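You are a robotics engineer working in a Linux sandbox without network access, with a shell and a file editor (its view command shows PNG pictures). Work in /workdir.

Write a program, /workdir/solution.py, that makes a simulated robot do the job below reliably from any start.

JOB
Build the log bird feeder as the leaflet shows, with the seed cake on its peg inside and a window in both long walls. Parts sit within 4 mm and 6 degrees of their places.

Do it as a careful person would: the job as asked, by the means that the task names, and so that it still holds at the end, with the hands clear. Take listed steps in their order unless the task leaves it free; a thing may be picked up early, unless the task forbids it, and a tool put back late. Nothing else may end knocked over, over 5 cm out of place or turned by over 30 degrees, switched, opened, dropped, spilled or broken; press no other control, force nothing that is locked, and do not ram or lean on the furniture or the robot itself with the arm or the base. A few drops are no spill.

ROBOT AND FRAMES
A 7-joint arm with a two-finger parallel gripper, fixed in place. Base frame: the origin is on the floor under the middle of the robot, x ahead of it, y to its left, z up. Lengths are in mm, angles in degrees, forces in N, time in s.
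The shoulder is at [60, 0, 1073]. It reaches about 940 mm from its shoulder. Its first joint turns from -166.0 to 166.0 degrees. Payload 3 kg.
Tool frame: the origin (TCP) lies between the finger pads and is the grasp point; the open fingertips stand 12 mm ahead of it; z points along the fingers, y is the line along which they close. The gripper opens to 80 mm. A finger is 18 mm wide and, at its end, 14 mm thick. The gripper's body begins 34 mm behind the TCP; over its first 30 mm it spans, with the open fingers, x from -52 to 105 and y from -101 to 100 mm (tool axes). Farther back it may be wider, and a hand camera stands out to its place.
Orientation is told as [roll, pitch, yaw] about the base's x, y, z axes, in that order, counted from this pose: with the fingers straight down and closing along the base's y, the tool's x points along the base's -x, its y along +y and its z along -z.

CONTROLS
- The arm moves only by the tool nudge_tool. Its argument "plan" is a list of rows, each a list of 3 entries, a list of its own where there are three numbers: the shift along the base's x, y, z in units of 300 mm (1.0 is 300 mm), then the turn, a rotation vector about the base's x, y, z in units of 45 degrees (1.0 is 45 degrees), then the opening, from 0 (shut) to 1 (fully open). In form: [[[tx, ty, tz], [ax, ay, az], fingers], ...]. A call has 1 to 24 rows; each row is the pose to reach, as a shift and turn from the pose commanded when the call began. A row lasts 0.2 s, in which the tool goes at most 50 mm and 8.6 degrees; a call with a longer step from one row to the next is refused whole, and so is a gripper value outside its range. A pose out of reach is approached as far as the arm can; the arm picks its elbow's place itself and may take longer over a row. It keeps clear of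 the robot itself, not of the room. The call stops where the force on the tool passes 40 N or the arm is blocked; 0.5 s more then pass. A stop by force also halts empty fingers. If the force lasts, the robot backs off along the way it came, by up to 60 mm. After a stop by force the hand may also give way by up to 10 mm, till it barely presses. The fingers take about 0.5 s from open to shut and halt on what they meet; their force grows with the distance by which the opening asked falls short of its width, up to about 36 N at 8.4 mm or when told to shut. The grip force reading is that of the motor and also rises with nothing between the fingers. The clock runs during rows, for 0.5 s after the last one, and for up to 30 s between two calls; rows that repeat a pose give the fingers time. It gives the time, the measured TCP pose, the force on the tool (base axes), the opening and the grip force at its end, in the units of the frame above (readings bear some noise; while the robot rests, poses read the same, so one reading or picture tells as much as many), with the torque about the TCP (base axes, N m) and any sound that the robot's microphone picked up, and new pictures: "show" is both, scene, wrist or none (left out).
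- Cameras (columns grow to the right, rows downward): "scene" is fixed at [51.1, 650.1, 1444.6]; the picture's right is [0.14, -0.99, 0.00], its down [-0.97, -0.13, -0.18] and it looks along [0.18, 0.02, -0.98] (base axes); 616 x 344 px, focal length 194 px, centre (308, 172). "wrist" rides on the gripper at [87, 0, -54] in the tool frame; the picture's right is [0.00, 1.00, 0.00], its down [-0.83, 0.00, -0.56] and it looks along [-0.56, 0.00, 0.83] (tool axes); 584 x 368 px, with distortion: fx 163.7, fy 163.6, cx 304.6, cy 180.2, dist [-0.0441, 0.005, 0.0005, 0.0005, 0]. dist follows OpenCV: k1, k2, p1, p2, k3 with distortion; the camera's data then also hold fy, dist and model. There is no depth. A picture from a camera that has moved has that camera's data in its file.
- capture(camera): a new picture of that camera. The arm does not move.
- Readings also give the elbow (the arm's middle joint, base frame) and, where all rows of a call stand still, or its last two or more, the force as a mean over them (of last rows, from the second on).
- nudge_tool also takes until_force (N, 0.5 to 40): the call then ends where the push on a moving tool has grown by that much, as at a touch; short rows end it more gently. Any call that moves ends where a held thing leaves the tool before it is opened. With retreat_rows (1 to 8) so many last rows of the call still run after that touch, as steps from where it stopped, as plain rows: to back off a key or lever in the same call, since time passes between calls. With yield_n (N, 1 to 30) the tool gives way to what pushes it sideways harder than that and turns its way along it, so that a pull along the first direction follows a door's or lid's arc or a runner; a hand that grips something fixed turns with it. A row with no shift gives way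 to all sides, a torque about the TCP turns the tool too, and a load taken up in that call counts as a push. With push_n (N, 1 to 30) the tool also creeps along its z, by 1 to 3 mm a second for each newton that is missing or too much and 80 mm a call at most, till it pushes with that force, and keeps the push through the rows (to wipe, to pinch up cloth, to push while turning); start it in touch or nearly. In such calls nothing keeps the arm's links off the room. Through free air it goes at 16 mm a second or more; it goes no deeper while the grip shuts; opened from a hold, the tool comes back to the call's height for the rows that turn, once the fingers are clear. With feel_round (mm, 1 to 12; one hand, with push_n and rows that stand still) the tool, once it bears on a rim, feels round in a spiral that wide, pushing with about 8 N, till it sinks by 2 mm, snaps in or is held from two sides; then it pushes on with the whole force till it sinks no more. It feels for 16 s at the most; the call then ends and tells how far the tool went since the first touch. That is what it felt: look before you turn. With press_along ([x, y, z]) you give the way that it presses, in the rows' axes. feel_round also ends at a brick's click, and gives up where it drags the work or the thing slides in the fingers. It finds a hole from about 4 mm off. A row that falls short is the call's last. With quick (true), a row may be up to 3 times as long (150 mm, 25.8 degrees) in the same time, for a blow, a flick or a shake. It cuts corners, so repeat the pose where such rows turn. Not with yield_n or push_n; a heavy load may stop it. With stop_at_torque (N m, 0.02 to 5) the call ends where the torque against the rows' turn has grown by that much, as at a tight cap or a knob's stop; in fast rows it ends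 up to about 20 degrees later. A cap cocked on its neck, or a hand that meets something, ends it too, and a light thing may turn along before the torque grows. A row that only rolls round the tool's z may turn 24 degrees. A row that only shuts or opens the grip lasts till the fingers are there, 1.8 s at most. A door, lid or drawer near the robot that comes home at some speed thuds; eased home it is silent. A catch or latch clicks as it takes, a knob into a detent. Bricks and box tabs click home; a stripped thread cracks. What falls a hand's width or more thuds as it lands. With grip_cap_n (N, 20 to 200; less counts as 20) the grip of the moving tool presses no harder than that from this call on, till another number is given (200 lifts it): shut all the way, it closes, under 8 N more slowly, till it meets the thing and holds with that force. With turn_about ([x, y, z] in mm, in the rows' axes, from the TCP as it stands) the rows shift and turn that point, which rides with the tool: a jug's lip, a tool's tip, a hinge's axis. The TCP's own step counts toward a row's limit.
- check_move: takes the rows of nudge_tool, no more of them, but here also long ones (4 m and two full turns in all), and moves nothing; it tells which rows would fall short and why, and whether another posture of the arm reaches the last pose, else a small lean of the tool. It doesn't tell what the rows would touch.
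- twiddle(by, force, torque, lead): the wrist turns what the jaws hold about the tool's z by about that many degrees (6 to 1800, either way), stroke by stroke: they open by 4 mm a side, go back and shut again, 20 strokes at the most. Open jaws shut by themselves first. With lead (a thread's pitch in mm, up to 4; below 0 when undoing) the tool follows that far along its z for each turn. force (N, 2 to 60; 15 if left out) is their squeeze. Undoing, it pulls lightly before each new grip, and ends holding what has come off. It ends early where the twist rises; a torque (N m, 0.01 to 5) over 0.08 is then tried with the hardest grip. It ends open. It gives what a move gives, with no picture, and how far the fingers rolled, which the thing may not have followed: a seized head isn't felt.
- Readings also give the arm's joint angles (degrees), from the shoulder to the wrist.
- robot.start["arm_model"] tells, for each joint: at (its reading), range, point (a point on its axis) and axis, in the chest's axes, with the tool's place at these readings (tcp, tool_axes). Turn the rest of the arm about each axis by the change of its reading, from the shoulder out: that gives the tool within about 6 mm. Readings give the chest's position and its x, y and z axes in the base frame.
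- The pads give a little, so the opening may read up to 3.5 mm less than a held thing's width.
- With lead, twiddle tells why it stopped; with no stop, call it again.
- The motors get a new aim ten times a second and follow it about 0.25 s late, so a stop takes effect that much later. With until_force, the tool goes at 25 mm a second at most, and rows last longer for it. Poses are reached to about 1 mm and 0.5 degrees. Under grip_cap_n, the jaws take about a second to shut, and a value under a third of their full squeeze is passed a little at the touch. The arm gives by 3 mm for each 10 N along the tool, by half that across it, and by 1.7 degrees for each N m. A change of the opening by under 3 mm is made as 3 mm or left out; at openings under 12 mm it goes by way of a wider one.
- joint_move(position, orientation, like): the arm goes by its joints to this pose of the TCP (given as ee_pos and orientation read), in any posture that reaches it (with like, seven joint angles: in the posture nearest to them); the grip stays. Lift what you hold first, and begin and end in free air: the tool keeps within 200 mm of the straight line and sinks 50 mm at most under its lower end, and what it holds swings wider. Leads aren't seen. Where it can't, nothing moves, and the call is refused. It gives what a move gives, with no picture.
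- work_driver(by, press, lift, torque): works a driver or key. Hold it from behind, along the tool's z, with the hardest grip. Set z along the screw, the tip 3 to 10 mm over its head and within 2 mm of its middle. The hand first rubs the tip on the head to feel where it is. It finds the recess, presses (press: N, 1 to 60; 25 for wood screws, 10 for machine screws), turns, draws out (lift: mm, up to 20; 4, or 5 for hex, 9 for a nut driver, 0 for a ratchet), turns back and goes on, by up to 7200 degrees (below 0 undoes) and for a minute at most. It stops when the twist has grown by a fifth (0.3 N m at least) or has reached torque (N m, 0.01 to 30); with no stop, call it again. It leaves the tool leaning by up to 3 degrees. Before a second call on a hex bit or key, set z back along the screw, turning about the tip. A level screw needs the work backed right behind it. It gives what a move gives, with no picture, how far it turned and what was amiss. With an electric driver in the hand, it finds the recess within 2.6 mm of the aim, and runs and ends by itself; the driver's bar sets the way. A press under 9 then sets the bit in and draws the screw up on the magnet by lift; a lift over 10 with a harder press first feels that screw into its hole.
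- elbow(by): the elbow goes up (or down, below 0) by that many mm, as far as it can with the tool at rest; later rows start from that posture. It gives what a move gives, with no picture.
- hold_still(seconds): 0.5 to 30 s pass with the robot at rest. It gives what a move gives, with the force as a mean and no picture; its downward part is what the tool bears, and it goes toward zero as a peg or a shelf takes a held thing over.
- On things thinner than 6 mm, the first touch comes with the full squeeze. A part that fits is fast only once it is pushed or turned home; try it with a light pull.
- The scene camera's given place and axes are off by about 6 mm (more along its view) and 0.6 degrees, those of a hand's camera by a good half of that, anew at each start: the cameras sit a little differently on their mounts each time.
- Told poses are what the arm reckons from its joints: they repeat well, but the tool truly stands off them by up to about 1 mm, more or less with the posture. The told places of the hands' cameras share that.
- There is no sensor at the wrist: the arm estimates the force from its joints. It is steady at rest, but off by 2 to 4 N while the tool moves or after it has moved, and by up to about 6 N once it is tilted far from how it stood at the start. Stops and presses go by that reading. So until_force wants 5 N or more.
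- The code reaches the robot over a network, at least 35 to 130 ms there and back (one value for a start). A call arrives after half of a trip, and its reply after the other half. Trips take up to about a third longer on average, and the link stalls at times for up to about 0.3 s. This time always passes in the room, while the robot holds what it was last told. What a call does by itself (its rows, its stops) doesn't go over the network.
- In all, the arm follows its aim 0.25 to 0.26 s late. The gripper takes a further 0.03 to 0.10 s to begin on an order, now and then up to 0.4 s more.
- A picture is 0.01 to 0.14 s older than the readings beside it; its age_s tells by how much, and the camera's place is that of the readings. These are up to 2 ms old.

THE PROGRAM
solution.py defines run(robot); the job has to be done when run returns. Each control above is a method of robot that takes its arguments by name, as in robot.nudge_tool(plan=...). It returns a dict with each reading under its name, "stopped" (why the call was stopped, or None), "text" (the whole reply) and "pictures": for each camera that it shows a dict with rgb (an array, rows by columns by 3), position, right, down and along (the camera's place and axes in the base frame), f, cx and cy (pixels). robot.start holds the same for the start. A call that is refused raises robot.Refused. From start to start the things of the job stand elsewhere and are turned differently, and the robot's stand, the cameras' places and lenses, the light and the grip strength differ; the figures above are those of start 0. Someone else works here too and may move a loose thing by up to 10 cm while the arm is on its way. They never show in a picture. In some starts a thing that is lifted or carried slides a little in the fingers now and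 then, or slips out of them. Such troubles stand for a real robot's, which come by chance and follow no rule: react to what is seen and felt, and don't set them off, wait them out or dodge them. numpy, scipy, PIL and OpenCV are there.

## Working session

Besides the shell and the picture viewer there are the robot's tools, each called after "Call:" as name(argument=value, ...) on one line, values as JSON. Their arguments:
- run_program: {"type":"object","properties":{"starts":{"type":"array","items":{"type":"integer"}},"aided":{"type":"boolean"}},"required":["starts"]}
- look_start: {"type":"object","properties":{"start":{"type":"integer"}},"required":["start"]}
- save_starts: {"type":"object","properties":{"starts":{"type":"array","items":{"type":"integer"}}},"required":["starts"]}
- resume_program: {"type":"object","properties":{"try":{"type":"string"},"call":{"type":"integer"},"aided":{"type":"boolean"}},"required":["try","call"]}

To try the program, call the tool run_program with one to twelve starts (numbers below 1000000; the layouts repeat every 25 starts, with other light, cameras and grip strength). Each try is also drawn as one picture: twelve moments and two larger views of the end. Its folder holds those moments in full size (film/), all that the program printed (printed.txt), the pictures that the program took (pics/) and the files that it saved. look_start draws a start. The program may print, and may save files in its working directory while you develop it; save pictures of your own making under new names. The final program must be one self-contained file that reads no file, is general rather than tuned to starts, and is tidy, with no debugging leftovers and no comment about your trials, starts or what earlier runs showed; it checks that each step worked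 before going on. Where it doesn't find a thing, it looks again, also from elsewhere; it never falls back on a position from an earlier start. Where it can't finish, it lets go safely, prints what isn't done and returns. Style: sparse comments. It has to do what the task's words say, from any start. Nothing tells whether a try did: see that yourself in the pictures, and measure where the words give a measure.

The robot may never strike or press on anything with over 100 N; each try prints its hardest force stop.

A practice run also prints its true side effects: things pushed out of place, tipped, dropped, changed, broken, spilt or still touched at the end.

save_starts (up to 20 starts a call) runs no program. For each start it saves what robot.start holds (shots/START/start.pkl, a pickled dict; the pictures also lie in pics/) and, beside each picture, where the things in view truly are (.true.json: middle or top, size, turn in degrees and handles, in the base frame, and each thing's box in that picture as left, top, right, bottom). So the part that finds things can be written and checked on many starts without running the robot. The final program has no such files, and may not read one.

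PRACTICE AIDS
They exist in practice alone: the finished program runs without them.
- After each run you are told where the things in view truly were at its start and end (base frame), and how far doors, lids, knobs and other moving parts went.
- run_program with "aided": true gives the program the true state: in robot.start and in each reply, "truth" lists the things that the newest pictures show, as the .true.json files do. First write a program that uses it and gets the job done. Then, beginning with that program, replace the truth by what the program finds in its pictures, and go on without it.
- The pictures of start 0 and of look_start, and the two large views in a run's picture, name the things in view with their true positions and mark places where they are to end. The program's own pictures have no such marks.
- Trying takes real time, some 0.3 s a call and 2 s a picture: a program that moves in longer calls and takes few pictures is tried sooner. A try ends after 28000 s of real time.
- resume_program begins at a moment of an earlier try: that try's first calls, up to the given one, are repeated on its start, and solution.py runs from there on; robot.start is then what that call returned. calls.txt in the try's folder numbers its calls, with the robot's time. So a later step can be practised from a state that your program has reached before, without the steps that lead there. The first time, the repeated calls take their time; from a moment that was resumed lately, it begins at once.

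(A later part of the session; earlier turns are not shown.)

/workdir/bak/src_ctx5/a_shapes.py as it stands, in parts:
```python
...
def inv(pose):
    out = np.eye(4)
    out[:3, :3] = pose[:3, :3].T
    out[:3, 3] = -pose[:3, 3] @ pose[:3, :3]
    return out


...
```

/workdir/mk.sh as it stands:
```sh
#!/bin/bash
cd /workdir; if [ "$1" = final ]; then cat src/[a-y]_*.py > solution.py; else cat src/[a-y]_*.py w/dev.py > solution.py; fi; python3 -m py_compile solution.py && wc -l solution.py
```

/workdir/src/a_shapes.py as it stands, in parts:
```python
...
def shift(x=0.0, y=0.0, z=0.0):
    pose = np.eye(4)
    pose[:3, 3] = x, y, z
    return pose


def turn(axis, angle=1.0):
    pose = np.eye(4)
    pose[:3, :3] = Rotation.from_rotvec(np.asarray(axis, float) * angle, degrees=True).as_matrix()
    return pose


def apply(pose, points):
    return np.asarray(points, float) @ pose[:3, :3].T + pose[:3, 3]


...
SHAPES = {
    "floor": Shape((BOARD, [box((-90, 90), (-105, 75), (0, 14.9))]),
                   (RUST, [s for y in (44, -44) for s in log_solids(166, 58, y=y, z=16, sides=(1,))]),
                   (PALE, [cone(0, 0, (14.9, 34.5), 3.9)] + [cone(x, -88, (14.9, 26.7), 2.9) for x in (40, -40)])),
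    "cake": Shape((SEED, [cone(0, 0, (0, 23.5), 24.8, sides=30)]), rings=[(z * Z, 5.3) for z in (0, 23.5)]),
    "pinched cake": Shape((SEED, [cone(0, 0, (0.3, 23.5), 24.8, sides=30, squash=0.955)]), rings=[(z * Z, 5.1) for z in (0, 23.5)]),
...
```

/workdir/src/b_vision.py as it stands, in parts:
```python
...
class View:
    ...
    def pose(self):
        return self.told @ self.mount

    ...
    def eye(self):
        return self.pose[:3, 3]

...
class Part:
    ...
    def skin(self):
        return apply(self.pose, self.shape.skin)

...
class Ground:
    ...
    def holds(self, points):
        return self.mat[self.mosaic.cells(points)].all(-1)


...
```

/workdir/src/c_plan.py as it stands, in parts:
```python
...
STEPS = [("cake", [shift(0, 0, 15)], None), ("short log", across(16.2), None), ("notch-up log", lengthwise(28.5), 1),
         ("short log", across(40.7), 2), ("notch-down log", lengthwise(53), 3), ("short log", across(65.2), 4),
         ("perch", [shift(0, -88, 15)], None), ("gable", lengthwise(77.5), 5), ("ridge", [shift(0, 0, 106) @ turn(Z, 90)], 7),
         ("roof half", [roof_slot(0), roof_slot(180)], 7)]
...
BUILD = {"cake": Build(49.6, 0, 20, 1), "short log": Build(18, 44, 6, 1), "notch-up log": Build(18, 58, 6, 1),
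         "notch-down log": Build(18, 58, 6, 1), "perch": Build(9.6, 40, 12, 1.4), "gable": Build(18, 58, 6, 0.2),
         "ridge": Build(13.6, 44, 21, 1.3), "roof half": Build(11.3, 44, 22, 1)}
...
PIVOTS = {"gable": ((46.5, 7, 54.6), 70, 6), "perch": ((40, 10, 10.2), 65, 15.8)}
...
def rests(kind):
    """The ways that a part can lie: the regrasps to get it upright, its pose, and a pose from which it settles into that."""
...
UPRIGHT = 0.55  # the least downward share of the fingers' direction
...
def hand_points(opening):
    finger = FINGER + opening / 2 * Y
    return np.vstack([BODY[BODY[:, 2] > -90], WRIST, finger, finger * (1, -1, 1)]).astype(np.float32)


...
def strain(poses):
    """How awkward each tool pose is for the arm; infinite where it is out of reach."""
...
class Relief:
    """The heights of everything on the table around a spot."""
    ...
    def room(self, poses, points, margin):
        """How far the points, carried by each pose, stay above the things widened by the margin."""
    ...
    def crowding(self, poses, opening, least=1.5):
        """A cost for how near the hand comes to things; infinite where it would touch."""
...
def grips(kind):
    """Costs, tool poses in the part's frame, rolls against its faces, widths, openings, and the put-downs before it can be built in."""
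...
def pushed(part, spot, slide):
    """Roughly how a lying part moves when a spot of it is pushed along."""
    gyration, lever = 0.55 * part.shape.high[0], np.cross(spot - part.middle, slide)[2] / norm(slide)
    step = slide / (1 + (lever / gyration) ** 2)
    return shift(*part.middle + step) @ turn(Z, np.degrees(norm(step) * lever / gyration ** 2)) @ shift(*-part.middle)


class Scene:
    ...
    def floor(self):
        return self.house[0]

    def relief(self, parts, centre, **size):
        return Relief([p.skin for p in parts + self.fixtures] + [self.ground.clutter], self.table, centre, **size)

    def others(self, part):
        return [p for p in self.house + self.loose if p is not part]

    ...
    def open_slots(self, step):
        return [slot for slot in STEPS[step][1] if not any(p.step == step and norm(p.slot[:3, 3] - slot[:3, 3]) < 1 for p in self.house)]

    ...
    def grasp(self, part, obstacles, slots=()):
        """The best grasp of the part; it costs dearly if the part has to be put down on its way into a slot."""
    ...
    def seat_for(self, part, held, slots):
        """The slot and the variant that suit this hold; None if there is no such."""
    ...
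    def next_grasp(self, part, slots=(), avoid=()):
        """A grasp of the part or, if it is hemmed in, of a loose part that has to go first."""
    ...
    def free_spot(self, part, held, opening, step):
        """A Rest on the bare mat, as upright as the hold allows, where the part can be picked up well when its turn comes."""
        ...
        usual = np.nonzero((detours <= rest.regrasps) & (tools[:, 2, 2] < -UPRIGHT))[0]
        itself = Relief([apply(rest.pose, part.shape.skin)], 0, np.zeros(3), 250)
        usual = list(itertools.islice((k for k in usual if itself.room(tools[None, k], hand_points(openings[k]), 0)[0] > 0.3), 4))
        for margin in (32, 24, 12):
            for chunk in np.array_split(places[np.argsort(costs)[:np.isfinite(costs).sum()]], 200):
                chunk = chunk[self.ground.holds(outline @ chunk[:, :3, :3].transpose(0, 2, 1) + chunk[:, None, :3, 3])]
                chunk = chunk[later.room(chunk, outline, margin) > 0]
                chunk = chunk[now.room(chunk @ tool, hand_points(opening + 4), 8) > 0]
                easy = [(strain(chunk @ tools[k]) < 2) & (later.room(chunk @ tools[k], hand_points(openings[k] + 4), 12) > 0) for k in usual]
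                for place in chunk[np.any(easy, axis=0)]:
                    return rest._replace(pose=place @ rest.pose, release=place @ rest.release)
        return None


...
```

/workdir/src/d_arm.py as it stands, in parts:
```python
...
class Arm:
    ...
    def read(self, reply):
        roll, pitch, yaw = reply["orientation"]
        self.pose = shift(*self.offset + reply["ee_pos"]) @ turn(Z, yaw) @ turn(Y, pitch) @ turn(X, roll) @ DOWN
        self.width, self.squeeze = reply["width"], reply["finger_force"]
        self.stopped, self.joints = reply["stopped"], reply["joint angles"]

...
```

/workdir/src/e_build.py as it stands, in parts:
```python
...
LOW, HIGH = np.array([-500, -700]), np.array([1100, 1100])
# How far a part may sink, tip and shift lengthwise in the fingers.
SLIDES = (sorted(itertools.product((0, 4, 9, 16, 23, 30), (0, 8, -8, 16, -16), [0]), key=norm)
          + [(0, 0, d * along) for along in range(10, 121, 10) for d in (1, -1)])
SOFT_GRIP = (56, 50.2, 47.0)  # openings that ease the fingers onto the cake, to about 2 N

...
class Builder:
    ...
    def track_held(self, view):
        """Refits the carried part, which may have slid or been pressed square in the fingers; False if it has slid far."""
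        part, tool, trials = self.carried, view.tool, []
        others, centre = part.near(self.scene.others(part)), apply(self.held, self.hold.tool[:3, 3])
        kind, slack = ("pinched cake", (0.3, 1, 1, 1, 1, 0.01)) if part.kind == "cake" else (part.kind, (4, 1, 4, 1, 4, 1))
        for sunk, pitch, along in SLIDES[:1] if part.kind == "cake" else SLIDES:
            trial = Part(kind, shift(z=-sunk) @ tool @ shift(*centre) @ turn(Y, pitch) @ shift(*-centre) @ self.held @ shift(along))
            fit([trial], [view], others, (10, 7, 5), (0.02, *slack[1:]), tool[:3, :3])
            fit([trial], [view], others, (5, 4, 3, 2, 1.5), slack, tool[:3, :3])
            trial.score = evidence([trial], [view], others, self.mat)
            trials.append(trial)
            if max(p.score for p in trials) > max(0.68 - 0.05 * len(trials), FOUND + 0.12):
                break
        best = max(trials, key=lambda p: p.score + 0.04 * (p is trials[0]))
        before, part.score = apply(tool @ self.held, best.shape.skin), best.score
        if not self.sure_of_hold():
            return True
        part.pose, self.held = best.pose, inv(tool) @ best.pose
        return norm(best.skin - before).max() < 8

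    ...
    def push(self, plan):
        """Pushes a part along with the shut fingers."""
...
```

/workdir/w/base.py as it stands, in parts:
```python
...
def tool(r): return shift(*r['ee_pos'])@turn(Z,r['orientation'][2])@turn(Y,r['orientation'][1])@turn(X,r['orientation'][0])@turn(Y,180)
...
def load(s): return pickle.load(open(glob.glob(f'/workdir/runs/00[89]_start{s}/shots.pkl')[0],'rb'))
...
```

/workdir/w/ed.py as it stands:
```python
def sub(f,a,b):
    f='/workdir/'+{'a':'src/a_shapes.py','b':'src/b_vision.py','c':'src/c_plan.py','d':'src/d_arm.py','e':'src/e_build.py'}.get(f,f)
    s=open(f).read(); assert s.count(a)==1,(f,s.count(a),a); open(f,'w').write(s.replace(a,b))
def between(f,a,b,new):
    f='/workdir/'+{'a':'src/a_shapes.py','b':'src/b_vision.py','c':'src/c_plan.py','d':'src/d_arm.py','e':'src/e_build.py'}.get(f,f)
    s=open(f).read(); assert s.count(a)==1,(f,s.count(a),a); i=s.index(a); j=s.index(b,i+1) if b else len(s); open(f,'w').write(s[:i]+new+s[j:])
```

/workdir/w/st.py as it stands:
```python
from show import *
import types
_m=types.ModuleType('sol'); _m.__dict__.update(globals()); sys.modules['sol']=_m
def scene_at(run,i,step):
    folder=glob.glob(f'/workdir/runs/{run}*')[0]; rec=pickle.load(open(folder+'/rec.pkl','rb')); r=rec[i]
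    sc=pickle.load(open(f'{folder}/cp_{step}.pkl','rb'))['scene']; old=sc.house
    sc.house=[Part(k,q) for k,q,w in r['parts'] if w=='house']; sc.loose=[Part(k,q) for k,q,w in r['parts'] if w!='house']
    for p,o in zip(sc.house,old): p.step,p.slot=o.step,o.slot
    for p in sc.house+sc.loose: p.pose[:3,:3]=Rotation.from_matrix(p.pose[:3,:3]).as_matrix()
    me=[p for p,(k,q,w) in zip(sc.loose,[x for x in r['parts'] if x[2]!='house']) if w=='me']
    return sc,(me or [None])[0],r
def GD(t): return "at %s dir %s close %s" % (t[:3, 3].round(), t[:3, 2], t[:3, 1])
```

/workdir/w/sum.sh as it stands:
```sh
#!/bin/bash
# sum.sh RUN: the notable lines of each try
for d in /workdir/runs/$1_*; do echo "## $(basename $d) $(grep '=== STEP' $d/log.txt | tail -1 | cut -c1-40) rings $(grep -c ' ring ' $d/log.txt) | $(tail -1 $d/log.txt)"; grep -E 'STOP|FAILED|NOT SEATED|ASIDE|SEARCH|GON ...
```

View /workdir/w/a.png

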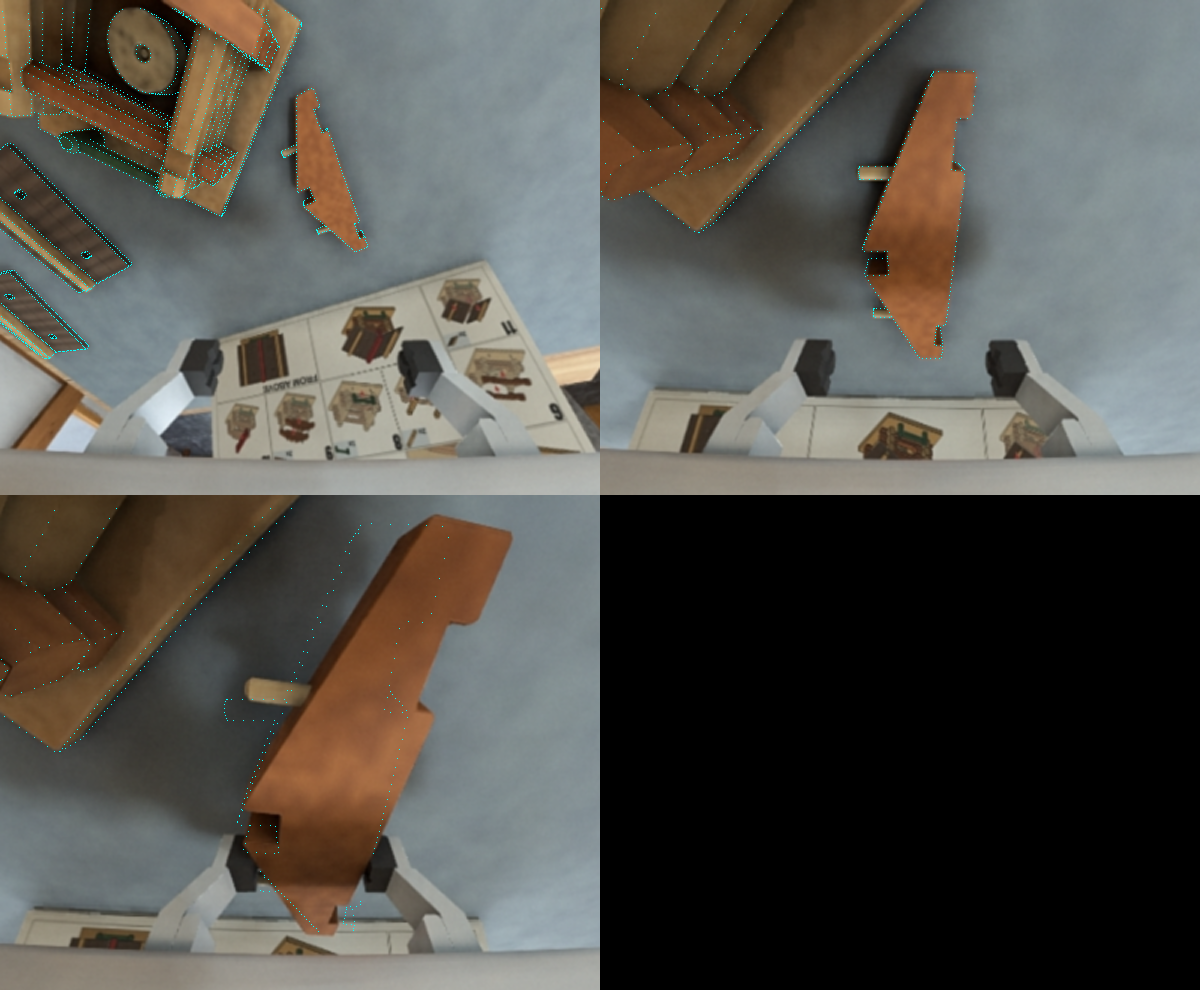

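```bash
cd /workdir/w; cat > t29.py <<'E'
import sys
from base import *
if len(sys.argv)>1: exec(''.join(open(f).read() for f in sorted(glob.glob(sys.argv[1]+'/[a-c]_*.py'))))
for kind in BUILD:
    costs, poses, rolls, widths, openings, detours = grips(kind)
    out=[]
    for rest in rests(kind):
        if not np.allclose(rest.pose,rest.release): continue
        P=rest.pose@poses; itself=Relief([apply(rest.pose, SHAPES[kind].skin)], 0, np.zeros(3), 250)
        ks=np.nonzero((P[:,2,2]<-UPRIGHT)&(detours<=rest.regrasps))[0]
        ok=[k for k in ks[:400] if itself.room(P[None,k],hand_points(openings[k]),0)[0]>0.3]
        out.append('%d:%d/%d(%s)'%(rest.regrasps,len(ok),len(ks),'%.1f'%costs[ok[0]] if ok else '-'))
    print(kind,len(costs),' '.join(out))
E
OMP_NUM_THREADS=1 python3 t29.py > o1.txt & OMP_NUM_THREADS=1 python3 t29.py /workdir/bak/src_ctx9 > o2.txt; wait; cat o1.txt; echo; cat o2.txt; diff <(sed -n '/^def pinches/,/^def pushing/p' ../bak/src_ctx9/c_plan.py) <(sed -n '/^def pinches/,/^def pushing/p' ../src/c_plan.py)
```

```text
cake 168 0:120/120(1.3)
short log 6116 0:400/1106(0.7) 1:91/121(12.7) 1:94/122(12.7) 2:20/20(13.8) 2:20/20(13.8) 2:48/48(12.7) 2:0/2472(-) 2:0/2473(-) 2:16/16(15.7) 2:16/16(15.7)
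notch-up log 5371 0:400/548(1.9) 1:61/107(14.0) 1:63/107(14.0) 2:10/10(15.1) 2:10/10(15.1) 2:50/50(14.0) 2:0/1840(-) 2:0/1834(-) 2:16/16(17.5) 2:16/16(17.5)
notch-down log 6343 0:400/1410(1.9) 1:103/121(14.0) 1:107/121(14.0) 2:10/10(15.1) 2:10/10(15.1) 2:38/38(14.0) 2:0/2768(-) 2:0/2762(-) 2:12/12(18.6) 2:12/12(18.1)
perch 4089 0:400/1520(2.0) 1:2/2(6.5) 1:2/2(6.5)
gable 12101 0:400/4313(0.0) 1:0/0(-) 1:0/0(-)
ridge 16903 0:400/3390(0.0) 1:279/361(13.0) 1:278/324(13.0) 2:28/28(13.5) 2:28/28(13.5) 2:82/82(13.3)
roof half 1266 0:336/336(2.0)

cake 168 0:120/120(1.3)
short log 6180 0:400/1106(0.7) 1:91/128(12.7) 1:94/125(12.7) 2:20/20(13.8) 2:20/20(13.8) 2:50/50(12.7) 2:0/2480(-) 2:0/2479(-) 2:16/16(15.7) 2:18/18(15.7)
notch-up log 5427 0:400/551(1.9) 1:61/110(14.0) 1:63/110(14.0) 2:12/12(15.1) 2:14/14(15.1) 2:60/60(14.0) 2:0/1843(-) 2:0/1837(-) 2:20/20(17.5) 2:20/20(17.5)
notch-down log 6399 0:400/1413(1.9) 1:106/126(14.0) 1:110/126(14.0) 2:14/14(15.1) 2:12/12(15.1) 2:42/42(14.0) 2:0/2776(-) 2:0/2770(-) 2:12/12(18.6) 2:12/12(18.1)
perch 4099 0:400/1520(2.0) 1:2/2(6.5) 1:2/2(6.5)
gable 12243 0:400/4355(0.0) 1:2/2(5.0) 1:2/2(5.0)
ridge 17465 0:400/3424(0.0) 1:287/394(13.0) 1:286/347(13.0) 2:33/33(13.5) 2:33/33(13.5) 2:119/119(13.3)
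roof half 1848 0:400/490(1.3)
6c6
<         lowest = 12 * np.cos(np.radians(pitch)) + 9 * np.sin(np.radians(abs(pitch))) + 1.6
---
>         lowest = 12 * np.cos(np.radians(pitch)) + 9 * np.sin(np.radians(abs(pitch))) + (9.2 if kind == "roof half" else 1.6)
34,36c34,38
<                 tool, opening = pose @ turn(X, roll), round(width + 6 + 0.6 * abs(roll))
<                 if detours < 4 and itself.room(rest @ tool[None], hand_points(opening), 0)[0] > 0.3:
<                     options.append((cost + abs(roll) / 2, tool, roll, width, opening, max(detours, abs(roll) > 15)))
---
>                 tool, least = pose @ turn(X, roll), round(width + 6 + 0.6 * abs(roll))
>                 for opening in (least,) if roll else (least, least + 6):
>                     if detours < 4 and itself.room(rest @ tool[None], hand_points(opening), 0 if roll else 1.5)[0] > 0.3:
>                         options.append((cost + abs(roll) / 2, tool, roll, width, opening, max(detours, abs(roll) > 15)))
>                         break
```

```bash
cd /workdir/w; cat > e2.py <<'E'
from ed import *
sub('c','''                for opening in (least,) if roll else (least, least + 6):
                    if detours < 4 and itself.room(rest @ tool[None], hand_points(opening), 0 if roll else 1.5)[0] > 0.3:
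                        options.append((cost + abs(roll) / 2, tool, roll, width, opening, max(detours, abs(roll) > 15)))
''','''                for opening, margin, price in [(least, 0, abs(roll) / 2)] if roll else [(least, 1.5, 0), (least + 6, 1.5, 0), (least, 0, 5)]:
                    if detours < 4 and itself.room(rest @ tool[None], hand_points(opening), margin)[0] > 0.3:
                        options.append((cost + price, tool, roll, width, opening, max(detours, abs(roll) > 15)))
''')
between('e','# How far a part may sink','SOFT_GRIP','''# How far a part may sink, tip, swivel and shift lengthwise in the fingers.
SLIDES = (sorted(itertools.product((0, 4, 9, 16, 23, 30), (0, 8, -8, 16, -16), [0], [0]), key=norm)
          + [(0, 0, d * yaw, 0) for yaw in (7, 14, 21) for d in (1, -1)]
          + [(0, 0, 0, d * along) for along in range(10, 121, 10) for d in (1, -1)])
''')
sub('e','''        for sunk, pitch, along in SLIDES[:1] if part.kind == "cake" else SLIDES:
            trial = Part(kind, shift(z=-sunk) @ tool @ shift(*centre) @ turn(Y, pitch) @ shift(*-centre) @ self.held @ shift(along))
''','''        for sunk, pitch, yaw, along in SLIDES[:1] if part.kind == "cake" else SLIDES:
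            trial = Part(kind, shift(z=-sunk) @ tool @ shift(*centre) @ turn((0, pitch, yaw)) @ shift(*-centre) @ self.held @ shift(along))
''')
E
python3 e2.py; cat > t30.py <<'E'
"""regrasp chains: every kind in every rest, dropped at random places of recorded scenes"""
from st import *
import collections
rng=np.random.default_rng(int(sys.argv[1])); N=int(sys.argv[2])
folders=sorted(glob.glob('/workdir/runs/04[345]_*')); R=collections.Counter()
cases=[(k,kind,rest) for k,(kind,_,_) in enumerate(STEPS) for rest in rests(kind) if np.allclose(rest.pose,rest.release) and abs(rest.pose[2,0])<0.5]
w=np.array([1/sum(c[0]==d[0] for d in cases)*(2 if c[1] in PIVOTS else 1) for c in cases]); w/=w.sum()
for n in range(N):
    step,kind,rest=cases[rng.choice(len(cases),p=w)]; f=folders[rng.integers(len(folders))]
    if not os.path.exists(f'{f}/cp_{step}.pkl'): continue
    sc=pickle.load(open(f'{f}/cp_{step}.pkl','rb'))['scene']
    me=[p for p in sc.loose if p.kind==kind]
    if not me: continue
    me=me[0]; start=me.middle
    for _ in range(300):
        at=start+(sc.floor.middle-start)*rng.uniform(0,1)+rng.normal(0,50,3)
        me.pose=shift(*at[:2],sc.table)@turn(Z,rng.uniform(0,360))@rest.pose
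        if sc.ground.holds(me.skin[::20]) and sc.relief(sc.others(me),me.middle).room(np.eye(4)[None],me.skin*(1,1,0)+(sc.table+1)*Z,2)[0]>0: break
    chain=[]; t0=time.time(); slots=sc.open_slots(step); res='loop'
    for k in range(9):
        g=sc.grasp(me,sc.others(me),slots)
        if g.tool is None: g=sc.next_grasp(me,slots)
        if g.tool is None: g=sc.push(me)
        if g.tool is None: res='no grasp'; break
        if g.slide is not None:
            me.pose=pushed(me,(me.pose@g.tool)[:3,3],g.slide)@me.pose; chain.append('push'); continue
        held=turn(X,g.roll)@inv(g.tool); p=g.part
        if p is me and sc.seat_for(me,held,slots): res='ok'; break
        spot=sc.free_spot(p,held,round(g.width+4),step)
        if spot is None: res='no room'; break
        p.pose=spot.pose; chain.append('aside%d'%spot.regrasps if p is me else 'other')
    R[res]+=1
    if res!='ok' or len(chain)>3: print(os.path.basename(f),step,kind,rest.pose[2,:3],chain,res,'%.0fs'%(time.time()-t0),flush=True)
print(R)
E
OMP_NUM_THREADS=1 timeout 560 python3 t30.py 1 110 > o1.txt 2>&1 & OMP_NUM_THREADS=1 timeout 560 python3 t30.py 2 110 > o2.txt 2>&1; wait; cat o1.txt o2.txt
```

```text
044_start446 4 notch-down log [0. 1. 0.] ['other', 'aside2', 'aside1', 'aside0'] ok 1s
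044_start443 6 perch [0. 1. 0.] ['aside1', 'aside1', 'aside1', 'aside1', 'aside1', 'aside1', 'aside1', 'aside1', 'aside1'] loop 1s
044_start448 2 notch-up log [ 0.  0. -1.] ['other', 'aside2', 'aside1', 'aside0'] ok 1s
Counter({'ok': 108, 'loop': 1})
044_start438 6 perch [0. 1. 0.] ['aside1', 'aside1', 'aside1', 'aside1', 'aside1', 'aside1', 'aside1', 'aside1', 'aside1'] loop 1s
044_start438 1 short log [0.   0.71 0.71] ['other', 'aside2', 'aside1', 'aside0'] ok 2s
Counter({'ok': 108, 'loop': 1})
```

```bash
cd /workdir/w; sed -i 's|        held=turn(X,g.roll)@inv(g.tool); p=g.part|        held=turn(X,g.roll)@inv(g.tool); p=g.part\n        if k>5: print("   ",g.cost,GD(g.tool),g.width,g.opening,p.middle,polar(p.pose@g.tool),[(c,GD(t),d,strain((p.pose@t)[None]),sc.relief(sc.others(p),p.middle).crowding((p.pose@t)[None],o),Relief([p.skin],sc.table,p.middle,200).room((p.pose@t)[None],hand_points(o),0)) for c,t,r_,w_,o,d in zip(*grips(kind)) if d<2 and (p.pose@t)[2,2]<-0.55][:3])|' t30.py; OMP_NUM_THREADS=1 timeout 560 python3 t30.py 1 110 > o1.txt 2>&1 & OMP_NUM_THREADS=1 timeout 560 python3 t30.py 2 110 > o2.txt 2>&1; wait; cat o1.txt o2.txt
```

```text
044_start446 4 notch-down log [0. 1. 0.] ['other', 'aside2', 'aside1', 'aside0'] ok 1s
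    63.0 at [-0.  9. 24.] dir [ 0. -1. -0.] close [ 0.  0. -1.] 10.0 32 [496.   104.   748.64] [454.38  13.44 757.22  91.56  -0.    -0.  ] [(np.float64(6.469395637512207), 'at [40. 10. 10.] dir [-0.   -0.91 -0.42] close [-1.  0.  0.]', np.int64(1), array([1.26]), array([inf]), array([1.9], dtype=float32)), (np.float64(6.469395637512207), 'at [-40.  10.  10.] dir [-0.   -0.91 -0.42] close [-1.  0.  0.]', np.int64(1), array([1.67]), array([inf]), array([1.9], dtype=float32))]
    63.0 at [-0.  9. 24.] dir [ 0. -1. -0.] close [ 0.  0. -1.] 10.0 32 [496.   104.   748.64] [454.38  13.44 757.22  91.56  -0.    -0.  ] [(np.float64(6.469395637512207), 'at [40. 10. 10.] dir [-0.   -0.91 -0.42] close [-1.  0.  0.]', np.int64(1), array([1.26]), array([inf]), array([1.9], dtype=float32)), (np.float64(6.469395637512207), 'at [-40.  10.  10.] dir [-0.   -0.91 -0.42] close [-1.  0.  0.]', np.int64(1), array([1.67]), array([inf]), array([1.9], dtype=float32))]
    63.0 at [-0.  9. 24.] dir [ 0. -1. -0.] close [ 0.  0. -1.] 10.0 32 [496.   104.   748.64] [454.38  13.44 757.22  91.56  -0.    -0.  ] [(np.float64(6.469395637512207), 'at [40. 10. 10.] dir [-0.   -0.91 -0.42] close [-1.  0.  0.]', np.int64(1), array([1.26]), array([inf]), array([1.9], dtype=float32)), (np.float64(6.469395637512207), 'at [-40.  10.  10.] dir [-0.   -0.91 -0.42] close [-1.  0.  0.]', np.int64(1), array([1.67]), array([inf]), array([1.9], dtype=float32))]
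044_start443 6 perch [0. 1. 0.] ['aside1', 'aside1', 'aside1', 'aside1', 'aside1', 'aside1', 'aside1', 'aside1', 'aside1'] loop 1s
044_start448 2 notch-up log [ 0.  0. -1.] ['other', 'aside2', 'aside1', 'aside0'] ok 1s
Counter({'ok': 108, 'loop': 1})
    63.0 at [-0.  9. 24.] dir [ 0. -1. -0.] close [ 0.  0. -1.] 10.0 32 [604.   92.  747.6] [557.85   9.66 756.18  95.34  -0.    -0.  ] [(np.float64(6.469395637512207), 'at [40. 10. 10.] dir [-0.   -0.91 -0.42] close [-1.  0.  0.]', np.int64(1), array([1.45]), array([inf]), array([1.9], dtype=float32)), (np.float64(6.469395637512207), 'at [-40.  10.  10.] dir [-0.   -0.91 -0.42] close [-1.  0.  0.]', np.int64(1), array([1.79]), array([inf]), array([1.9], dtype=float32))]
    63.0 at [-0.  9. 24.] dir [ 0. -1. -0.] close [ 0.  0. -1.] 10.0 32 [604.   92.  747.6] [557.85   9.66 756.18  95.34  -0.    -0.  ] [(np.float64(6.469395637512207), 'at [40. 10. 10.] dir [-0.   -0.91 -0.42] close [-1.  0.  0.]', np.int64(1), array([1.45]), array([inf]), array([1.9], dtype=float32)), (np.float64(6.469395637512207), 'at [-40.  10.  10.] dir [-0.   -0.91 -0.42] close [-1.  0.  0.]', np.int64(1), array([1.79]), array([inf]), array([1.9], dtype=float32))]
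    63.0 at [-0.  9. 24.] dir [ 0. -1. -0.] close [ 0.  0. -1.] 10.0 32 [604.   92.  747.6] [557.85   9.66 756.18  95.34  -0.    -0.  ] [(np.float64(6.469395637512207), 'at [40. 10. 10.] dir [-0.   -0.91 -0.42] close [-1.  0.  0.]', np.int64(1), array([1.45]), array([inf]), array([1.9], dtype=float32)), (np.float64(6.469395637512207), 'at [-40.  10.  10.] dir [-0.   -0.91 -0.42] close [-1.  0.  0.]', np.int64(1), array([1.79]), array([inf]), array([1.9], dtype=float32))]
044_start438 6 perch [0. 1. 0.] ['aside1', 'aside1', 'aside1', 'aside1', 'aside1', 'aside1', 'aside1', 'aside1', 'aside1'] loop 1s
044_start438 1 short log [0.   0.71 0.71] ['other', 'aside2', 'aside1', 'aside0'] ok 2s
Counter({'ok': 108, 'loop': 1})
```

```bash
cd /workdir/w; cat > t31.py <<'E'
from st import *
for run,at in (('044_start443',(496,104)),('044_start438',(604,92))):
    sc=pickle.load(open(f'/workdir/runs/{run}/cp_6.pkl','rb'))['scene']
    me=[p for p in sc.loose if p.kind=='perch'][0]
    for rest in rests('perch')[3:]:
      for yaw in range(0,360,15):
        me.pose=shift(*at,sc.table)@turn(Z,yaw)@rest.pose
        for c,t,r_,w_,o,d in zip(*grips('perch')):
            P=(me.pose@t)[None]
            if d<2 and P[0,2,2]<-0.55 and 1.2<strain(P)[0]<1.8:
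                A=sc.relief(sc.others(me),me.middle); B=sc.relief(sc.others(me),sc.floor.middle,extent=800,cell=4.0)
                print(run,yaw,strain(P),A.room(P,hand_points(o),1.5),B.room(P,hand_points(o+4),12),A.crowding(P,o))
E
OMP_NUM_THREADS=1 python3 t31.py
```

```text
044_start443 105 [1.26] [-12.34] [-12.34] [inf]
044_start443 105 [1.67] [0.56] [0.56] [inf]
044_start443 195 [1.29] [-14.25] [-36.26] [inf]
044_start443 195 [1.31] [-0.06] [-0.06] [inf]
044_start443 330 [1.68] [-0.06] [-0.06] [inf]
044_start443 15 [1.31] [-0.06] [-0.06] [inf]
044_start443 15 [1.29] [-14.25] [-36.26] [inf]
044_start443 150 [1.68] [-0.06] [-0.06] [inf]
044_start443 285 [1.67] [0.56] [0.56] [inf]
044_start443 285 [1.26] [-12.34] [-12.34] [inf]
044_start438 105 [1.45] [0.56] [0.56] [inf]
044_start438 105 [1.79] [-12.34] [-12.34] [inf]
044_start438 180 [1.78] [-36.26] [-36.26] [inf]
044_start438 180 [1.73] [-12.34] [-12.34] [inf]
044_start438 255 [1.52] [-26.2] [-32.54] [inf]
044_start438 0 [1.73] [-12.34] [-12.34] [inf]
044_start438 0 [1.78] [-36.26] [-36.26] [inf]
044_start438 75 [1.52] [-26.2] [-32.54] [inf]
044_start438 285 [1.79] [-12.34] [-12.34] [inf]
044_start438 285 [1.45] [0.56] [0.56] [inf]
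```

```bash
cd /workdir/w; python3 - <<'E'
from ed import *
sub('c','hand_points(openings[k] + 4), 12) > 0) for k in usual]','hand_points(openings[k] + 4), 12) > 1.4) for k in usual]')
E
OMP_NUM_THREADS=1 timeout 570 python3 t30.py 1 500 > o1.txt 2>&1 & OMP_NUM_THREADS=1 timeout 570 python3 t30.py 2 500 > o2.txt 2>&1; wait; cut -c1-250 o1.txt o2.txt | grep -v "'other', 'aside2', 'aside1', 'aside0'\] ok"
```

```text
044_start447 1 short log [0.   0.71 0.71] ['other', 'other', 'aside1', 'aside0'] ok 4s
043_start432 4 notch-down log [ 0.    0.71 -0.71] [] no grasp 14s
    30.0 at [ 0.  0. 26.] dir [ 0.  0. -1.] close [0. 1. 0.] 18.0 40 [184.   704.   765.07] [714.84  80.01 766.13 144.99   0.     0.  ] [(np.float64(0.0), 'at [ 0.  0. 26.] dir [ 0.  0. -1.] close [0. 1. 0.]', np.int64(0), array([0.]), array([0.]), a
    30.0 at [ 0.  0. 26.] dir [ 0.  0. -1.] close [0. 1. 0.] 18.0 40 [184.   704.   765.07] [714.84  80.01 766.13 144.99   0.     0.  ] [(np.float64(0.0), 'at [ 0.  0. 26.] dir [ 0.  0. -1.] close [0. 1. 0.]', np.int64(0), array([0.]), array([0.]), a
    30.0 at [ 0.  0. 26.] dir [ 0.  0. -1.] close [0. 1. 0.] 18.0 40 [184.   704.   765.07] [714.84  80.01 766.13 144.99   0.     0.  ] [(np.float64(0.0), 'at [ 0.  0. 26.] dir [ 0.  0. -1.] close [0. 1. 0.]', np.int64(0), array([0.]), array([0.]), a
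045_start450 7 gable [ 0. -1.  0.] ['other', 'other', 'other', 'other', 'other', 'other', 'other', 'other', 'other'] loop 288s
Counter({'ok': 490, 'no grasp': 1, 'loop': 1})
043_start430 2 notch-up log [0. 1. 0.] ['push', 'aside2', 'aside1', 'aside0'] ok 15s
043_start425 2 notch-up log [ 0.   -0.71  0.71] ['push', 'aside2', 'aside1', 'aside0'] ok 14s
044_start447 9 roof half [0. 0. 1.] [] no grasp 13s
045_start455 4 notch-down log [0.   0.71 0.71] [] no grasp 12s
045_start449 7 gable [ 0. -1.  0.] ['push', 'push', 'aside1', 'aside0'] ok 29s
Counter({'ok': 496, 'no grasp': 2})
```

```bash
cd /workdir; ./mk.sh; echo "046_start453 7" > resume.txt; sed -n '326,330p' runs/046_start453/calls.txt | cut -c1-120; wc -l runs/046_start453/calls.txt
```

```text
1960 solution.py
326 519.4 s nudge_tool
327 520.9 s nudge_tool
328 521.0 s capture
329 524.6 s nudge_tool
330 524.6 s capture
367 runs/046_start453/calls.txt
```

Call:
resume_program(try="046_start453", call=328)

```text
start 453: the program ran to its end; ended at 1002 s after 287 calls; force stops 2, the hardest at 40 N; side effects: none; picture: runs/048_start453/film.png
truly, at the start (base frame, mm): feeder floor middle [530.0, 122.0, 758.0], turned 90.0 degrees; seed cake middle [664.0, -88.0, 752.0], turned -11.0 degrees; short log middle [215.0, 404.0, 752.0], turned 51.0 degrees; short log middle [216.0, 333.0, 752.0], turned 48.0 degrees; window log middle [381.0, 658.0, 752.0], turned 68.0 degrees; window log middle [413.0, 543.0, 752.0], turned 62.0 degrees; short log middle [129.0, 424.0, 752.0], turned 30.0 degrees; short log middle [282.0, 268.0, 752.0], turned 18.0 degrees; window log middle [404.0, 429.0, 752.0], turned 51.0 degrees; window log middle [434.0, 397.0, 752.0], turned 45.0 degrees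; short log middle [345.0, 215.0, 752.0], turned 48.0 degrees; short log middle [378.0, 195.0, 752.0], turned 45.0 degrees; gable middle [471.0, 384.0, 764.0], turned 43.0 degrees; roof half middle [748.0, 32.0, 750.0], turned -34.0 degrees; gable middle [671.0, 277.0, 764.0], turned -42.0 degrees; roof half middle [945.0, -9.0, 750.0], turned -50.0 degrees
truly, at the end (base frame, mm): feeder floor middle [531.0, 123.0, 758.0], turned 90.0 degrees; short log middle [516.0, 181.0, 768.0], turned 0.0 degrees; gable middle [470.0, 124.0, 842.0], turned 90.0 degrees; roof half middle [516.0, 63.0, 854.0], turned -90.0 degrees; gable middle [558.0, 125.0, 842.0], turned -90.0 degrees; roof half middle [514.0, 187.0, 854.0], turned 91.0 degrees; ridge beam middle [515.0, 125.0, 866.0], turned 0.0 degrees; leaflet middle [737.0, 472.0, 873.0], turned -38.0 degrees
The bird feeder is built.
real 1032 s, 83 pictures
```

```bash
cd /workdir/w; H=30 ./sum.sh 048
```

```text
## 048_start453  607  989 1019 === STEP 10 end rings 5 |  615 1002 1032 END pics 83
 338  537  274   supported False
 338  537  274   SET ASIDE
 350  556  312   HOUSE MOVED [ 0.13 -0.39  0.1   0.    0.   -0.04]
 350  556  312   CHECK
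 354  566  324     CHECK again short log 0.42 [ 0.58 -0.66 -2.99 -6.84 -2.62  0.68] 7.3
 354  566  324   NOT SEATED 0.42 [ 0.59 -0.67 -2.98 -6.84 -2.63  0.83]
 358  569  330     CHECK again short log 0.29 [-1.88  2.19  5.84 19.22  1.38 -0.71] 10.5
 358  569  330   SEARCH [('short log', 1)] [514.34  63.59 822.82]
 360  570  333   there False short log 0.42 [ 0. -0.  0.  0. -0.  0.]
 360  570  333   GONE [('short log', array([516.26, 182.33, 814.4 ]))]
 366  580  357    spotted 4 (260, 0.4, (0, 25, 60, 95)) [('short log', array([379., 196., 752.]), 0.83, array([-0.,  0.,  1.]), False), ('short log', array([346., 216., 752.]), 0.78, array([
 366  580  357   SEARCHED [('short log', array([379., 196., 752.]), 0.83, array([-0.,  0.,  1.]), False), ('short log', array([346., 216., 752.]), 0.78, array([-0.,  0.,  1.]), False)] missi
 366  580  357   NOT SEATED 0.29 [-1.82  2.21  5.84 19.22  1.39 -0.62]
 372  593  376     CHECK again notch-down log 0.12 [-0.3  -1.22 -0.5  -0.03 -0.32  0.09] 1.7
 372  593  376   SEARCH [('notch-up log', 1)] [558.6  123.71 804.48]
 394  632  467    spotted 7 (2000, 0.15, (0, 25)) [('notch-up log', array([400., 412., 749.]), 0.7, array([-0.,  1.,  0.]), False)]
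 396  659  491    spotted 1 (260, 0.55, (0,)) [('notch-up log', array([400., 412., 749.]), 0.74, array([-0.,  1.,  0.]), False)]
 396  659  491   SEARCHED [('notch-up log', array([400., 412., 749.]), 0.74, array([-0.,  1.,  0.]), False)] missing []
 396  659  491   NOT SEATED 0.12 [-0.28 -1.42 -0.5  -0.03 -0.32  0.13]
 408  695  533   SET ASIDE
 423  720  574   SET ASIDE
 437  741  611 STOP stopped in row 3: the held thing left the tool [365.5, 455.0, 789.2] [-0.8, -0.7, 0.0] 0.0
 438  742  612   SEARCH [('notch-up log', 1)] [364.89 428.9  781.88]
 440  743  616    spotted 1 (260, 0.55, (0,)) [('notch-down log', array([365., 431., 752.]), 0.72, array([-0., -0.,  1.]), False)]
 440  743  616   SEARCHED [('notch-down log', array([365., 431., 752.]), 0.72, array([-0., -0.,  1.]), False)] missing []
 440  743  616   PICK FAILED 79.6
 565  927  927   INSERT FAILED 3.4
 581  952  963   SET ASIDE
```

```bash
cd /workdir/w; grep -E "STOP" ../runs/048_start453/log.txt | cut -c1-200; grep -iE "force|stop" ../runs/048_start453/calls.txt | head; grep -A40 " 548 \| 551 " ../runs/048_start453/log.txt | cut -c1-140 | head -64
```

```text
 437  741  611 STOP stopped in row 3: the held thing left the tool; the commanded pose is now the measured one [365.5, 455.0, 789.2] [-0.8, -0.7, 0.0] 0.0
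 548  896  842   there True roof half 0.68 [ 0.35  0.3   0.   -0.    0.    0.02]
 551  900  847   grip 11.2 41.9
 554  905  854   held 0.64 [-0.24 -0.3   0.43  0.19 -0.14 -0.08] w 11.2
 556  906  856   held 0.68 [-0.02 -0.09  0.01  0.03  0.    0.11] w 11.2
 556  906  856   house True [0.35] [-0.39  0.44  0.53  0.    0.    0.02]
 556  906  856   slot [ 0.46 -0.75 -0.33 -0.    0.03 -0.07]
 558  909  860   insert from [  0.59 -10.81  22.44   0.22  -0.21   0.13]
 559  911  865      down [ 0.21 -7.78 17.4  -0.18  0.01  0.12] [-0.1, -2.1, -0.7]
 560  913  873      ring [ 1.27 -7.57 15.97 -0.18 -0.12  0.17] [0.6, -2.3, -0.7]
 561  916  883      down [ 0.31 -1.74  3.63 -0.08  0.01  0.12] [1.6, -1.4, 3.1]
 562  918  890      ring [ 0.86 -1.84  3.43  0.02  0.08  0.7 ] [0.6, -1.6, 3.7]
 563  920  900      ring [ 1.49 -1.72  3.28  0.22  0.24  0.33] [1.3, -1.3, 1.9]
 564  924  912      ring [ 1.79 -1.98  3.32  0.12  0.24  0.33] [2.6, -1.6, 1.8]
 565  927  927      ring [ 2.53 -2.53  3.14  0.22  0.06  0.25] [2.8, -1.2, 1.9]
 565  927  927   INSERT FAILED 3.4
 568  931  934   held 0.68 [ 0.18 -0.01 -3.91 -0.29 -0.27 -0.01] w 11.2
 568  931  935   house True [0.26, 0.28] [0.84 0.67 0.3  0.   0.   0.67]
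 568  931  935   slot [ 0.44 -0.74 -0.33 -0.    0.02 -0.06]
 570  935  941   insert from [  0.54 -10.5   22.23  -0.07  -0.01  -0.21]
 571  938  946      down [ 0.09 -0.3  -0.92 -0.07 -0.05 -0.11] [0.1, -0.7, 5.1]
 571  938  946   inserted -1.0
 575  943  954   house True [0.67] [ 0.56  0.98 -0.33 -0.    0.   -0.21]
 575  943  954   slot [ 0.45 -0.67 -0.3  -0.    0.01 -0.03]
 575  943  954     seat roof half 0.55 [-0.49  0.71  0.4   0.35  0.17 -0.1 ] 1.3
 575  943  954   seated 0.55 [-0.05  0.07  0.03 -0.    0.08 -0.18]
 575  943  954 pick roof half [945.  -9. 750.] c34.0 at [72. 17. 27.] dir [-0.34  0.14 -0.93] close [-0.05 -0.99 -0.13] open 38
 577  947  958   there True roof half 0.86 [-0.45  0.16  0.    0.   -0.   -0.03]
 580  951  962   grip 11.5 41.9
 581  952  963   SET ASIDE
 582  952  964   held 0.79 [ 0.21 -2.12  2.83 -3.55  0.02  0.51] w 11.2
 584  955  968   held 0.79 [ 0.1   0.29 -0.49  0.08 -0.24 -0.19] w 11.2
 589  961  975   there True roof half 0.84 [-0.36 -0.23  0.    0.   -0.    0.2 ]
 589  961  975 pick roof half [808.  -4. 750.] c2.5 at [ 0. 17. 21.] dir [ 0.  0. -1.] close [ 0. -1.  0.] open 33
 591  963  978   there True roof half 0.68 [ 0.07 -0.2   0.   -0.   -0.   -0.02]
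 594  968  983   grip 11.2 42.1
 598  976  995   held 0.57 [ 0.13  0.03  0.43  0.22 -0.12 -0.3 ] w 11.2
 600  977  998   held 0.57 [ 0.08 -0.07 -0.09  0.05 -0.06  0.11] w 11.2
 600  977  999   house True [0.26, 0.27] [-0.22 -0.76 -0.37 -0.    0.    0.53]
 600  977  999   slot [-0.05  0.68  0.3   0.    0.01 -0.02]
 602  981 1005   insert from [-0.68 -9.25 22.62 -0.03 -0.16 -0.04]
 603  984 1011      down [-0.02  1.5  -0.07 -0.03 -0.12 -0.13] [-0.5, -1.6, 2.0]
 603  984 1011   inserted -0.1
```

View /workdir/runs/048_start453/film.png

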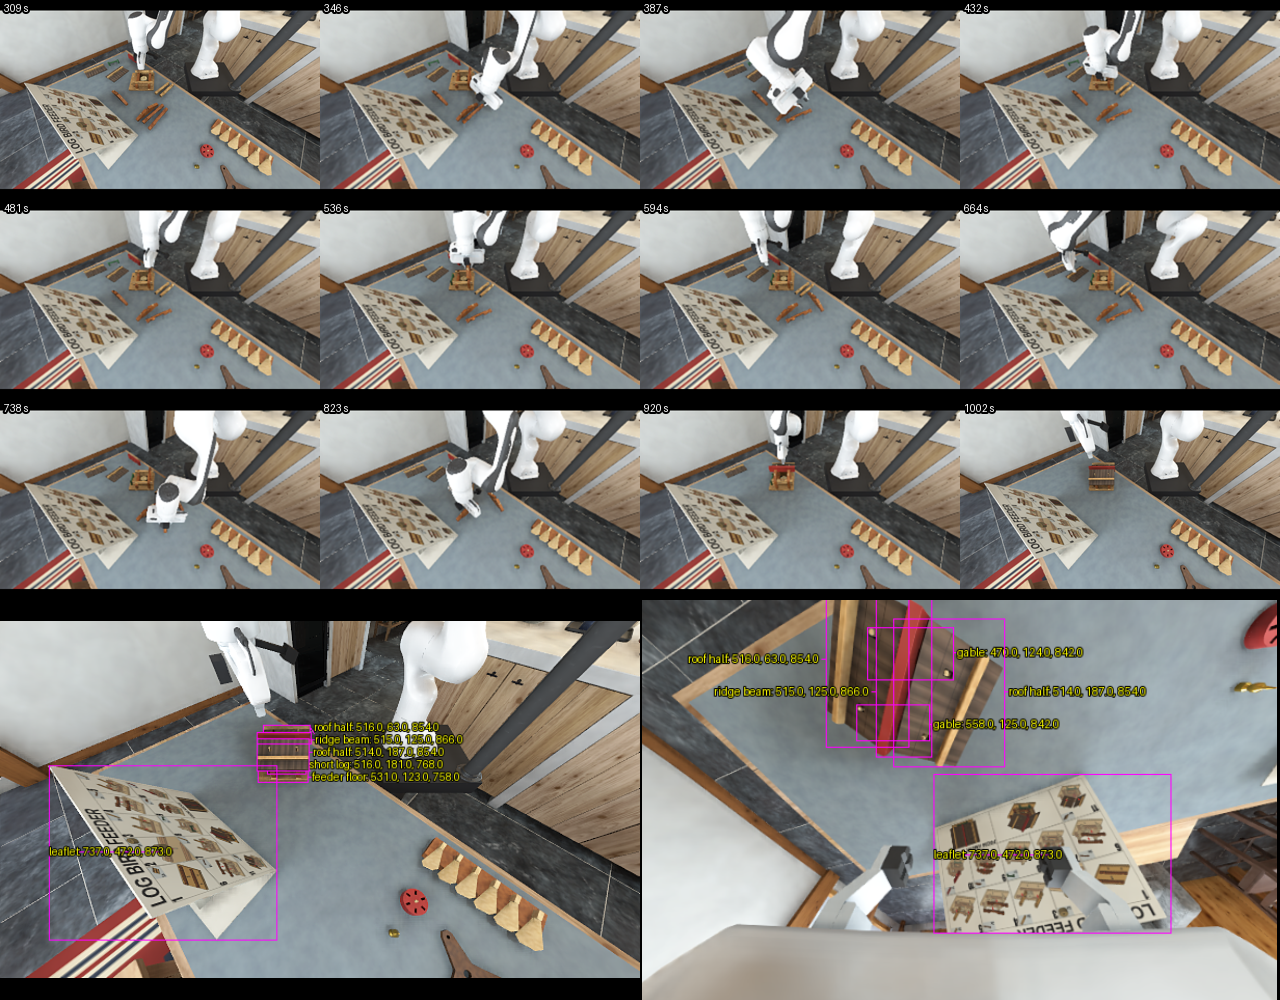

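```bash
cd /workdir; ls runs/045_start454 runs/045_start454/film | head -60; ls runs/045_start454/pics | grep -v wrist | head; head -c 700 shots/0/pics/000_scene.true.json
```

```text
runs/045_start454:
calls.txt
cp_0.pkl
cp_1.pkl
cp_10.pkl
cp_2.pkl
cp_3.pkl
cp_4.pkl
cp_5.pkl
cp_6.pkl
cp_7.pkl
cp_8.pkl
cp_9.pkl
film
film.png
log.txt
pics
printed.txt
rec.pkl
replies.pkl
solution.py
spot_1.pkl

runs/045_start454/film:
00_0s.png
01_28s.png
02_50s.png
03_94s.png
04_130s.png
05_161s.png
06_216s.png
07_268s.png
08_342s.png
09_422s.png
10_523s.png
11_634s.png
000_scene.json
000_scene.png
```

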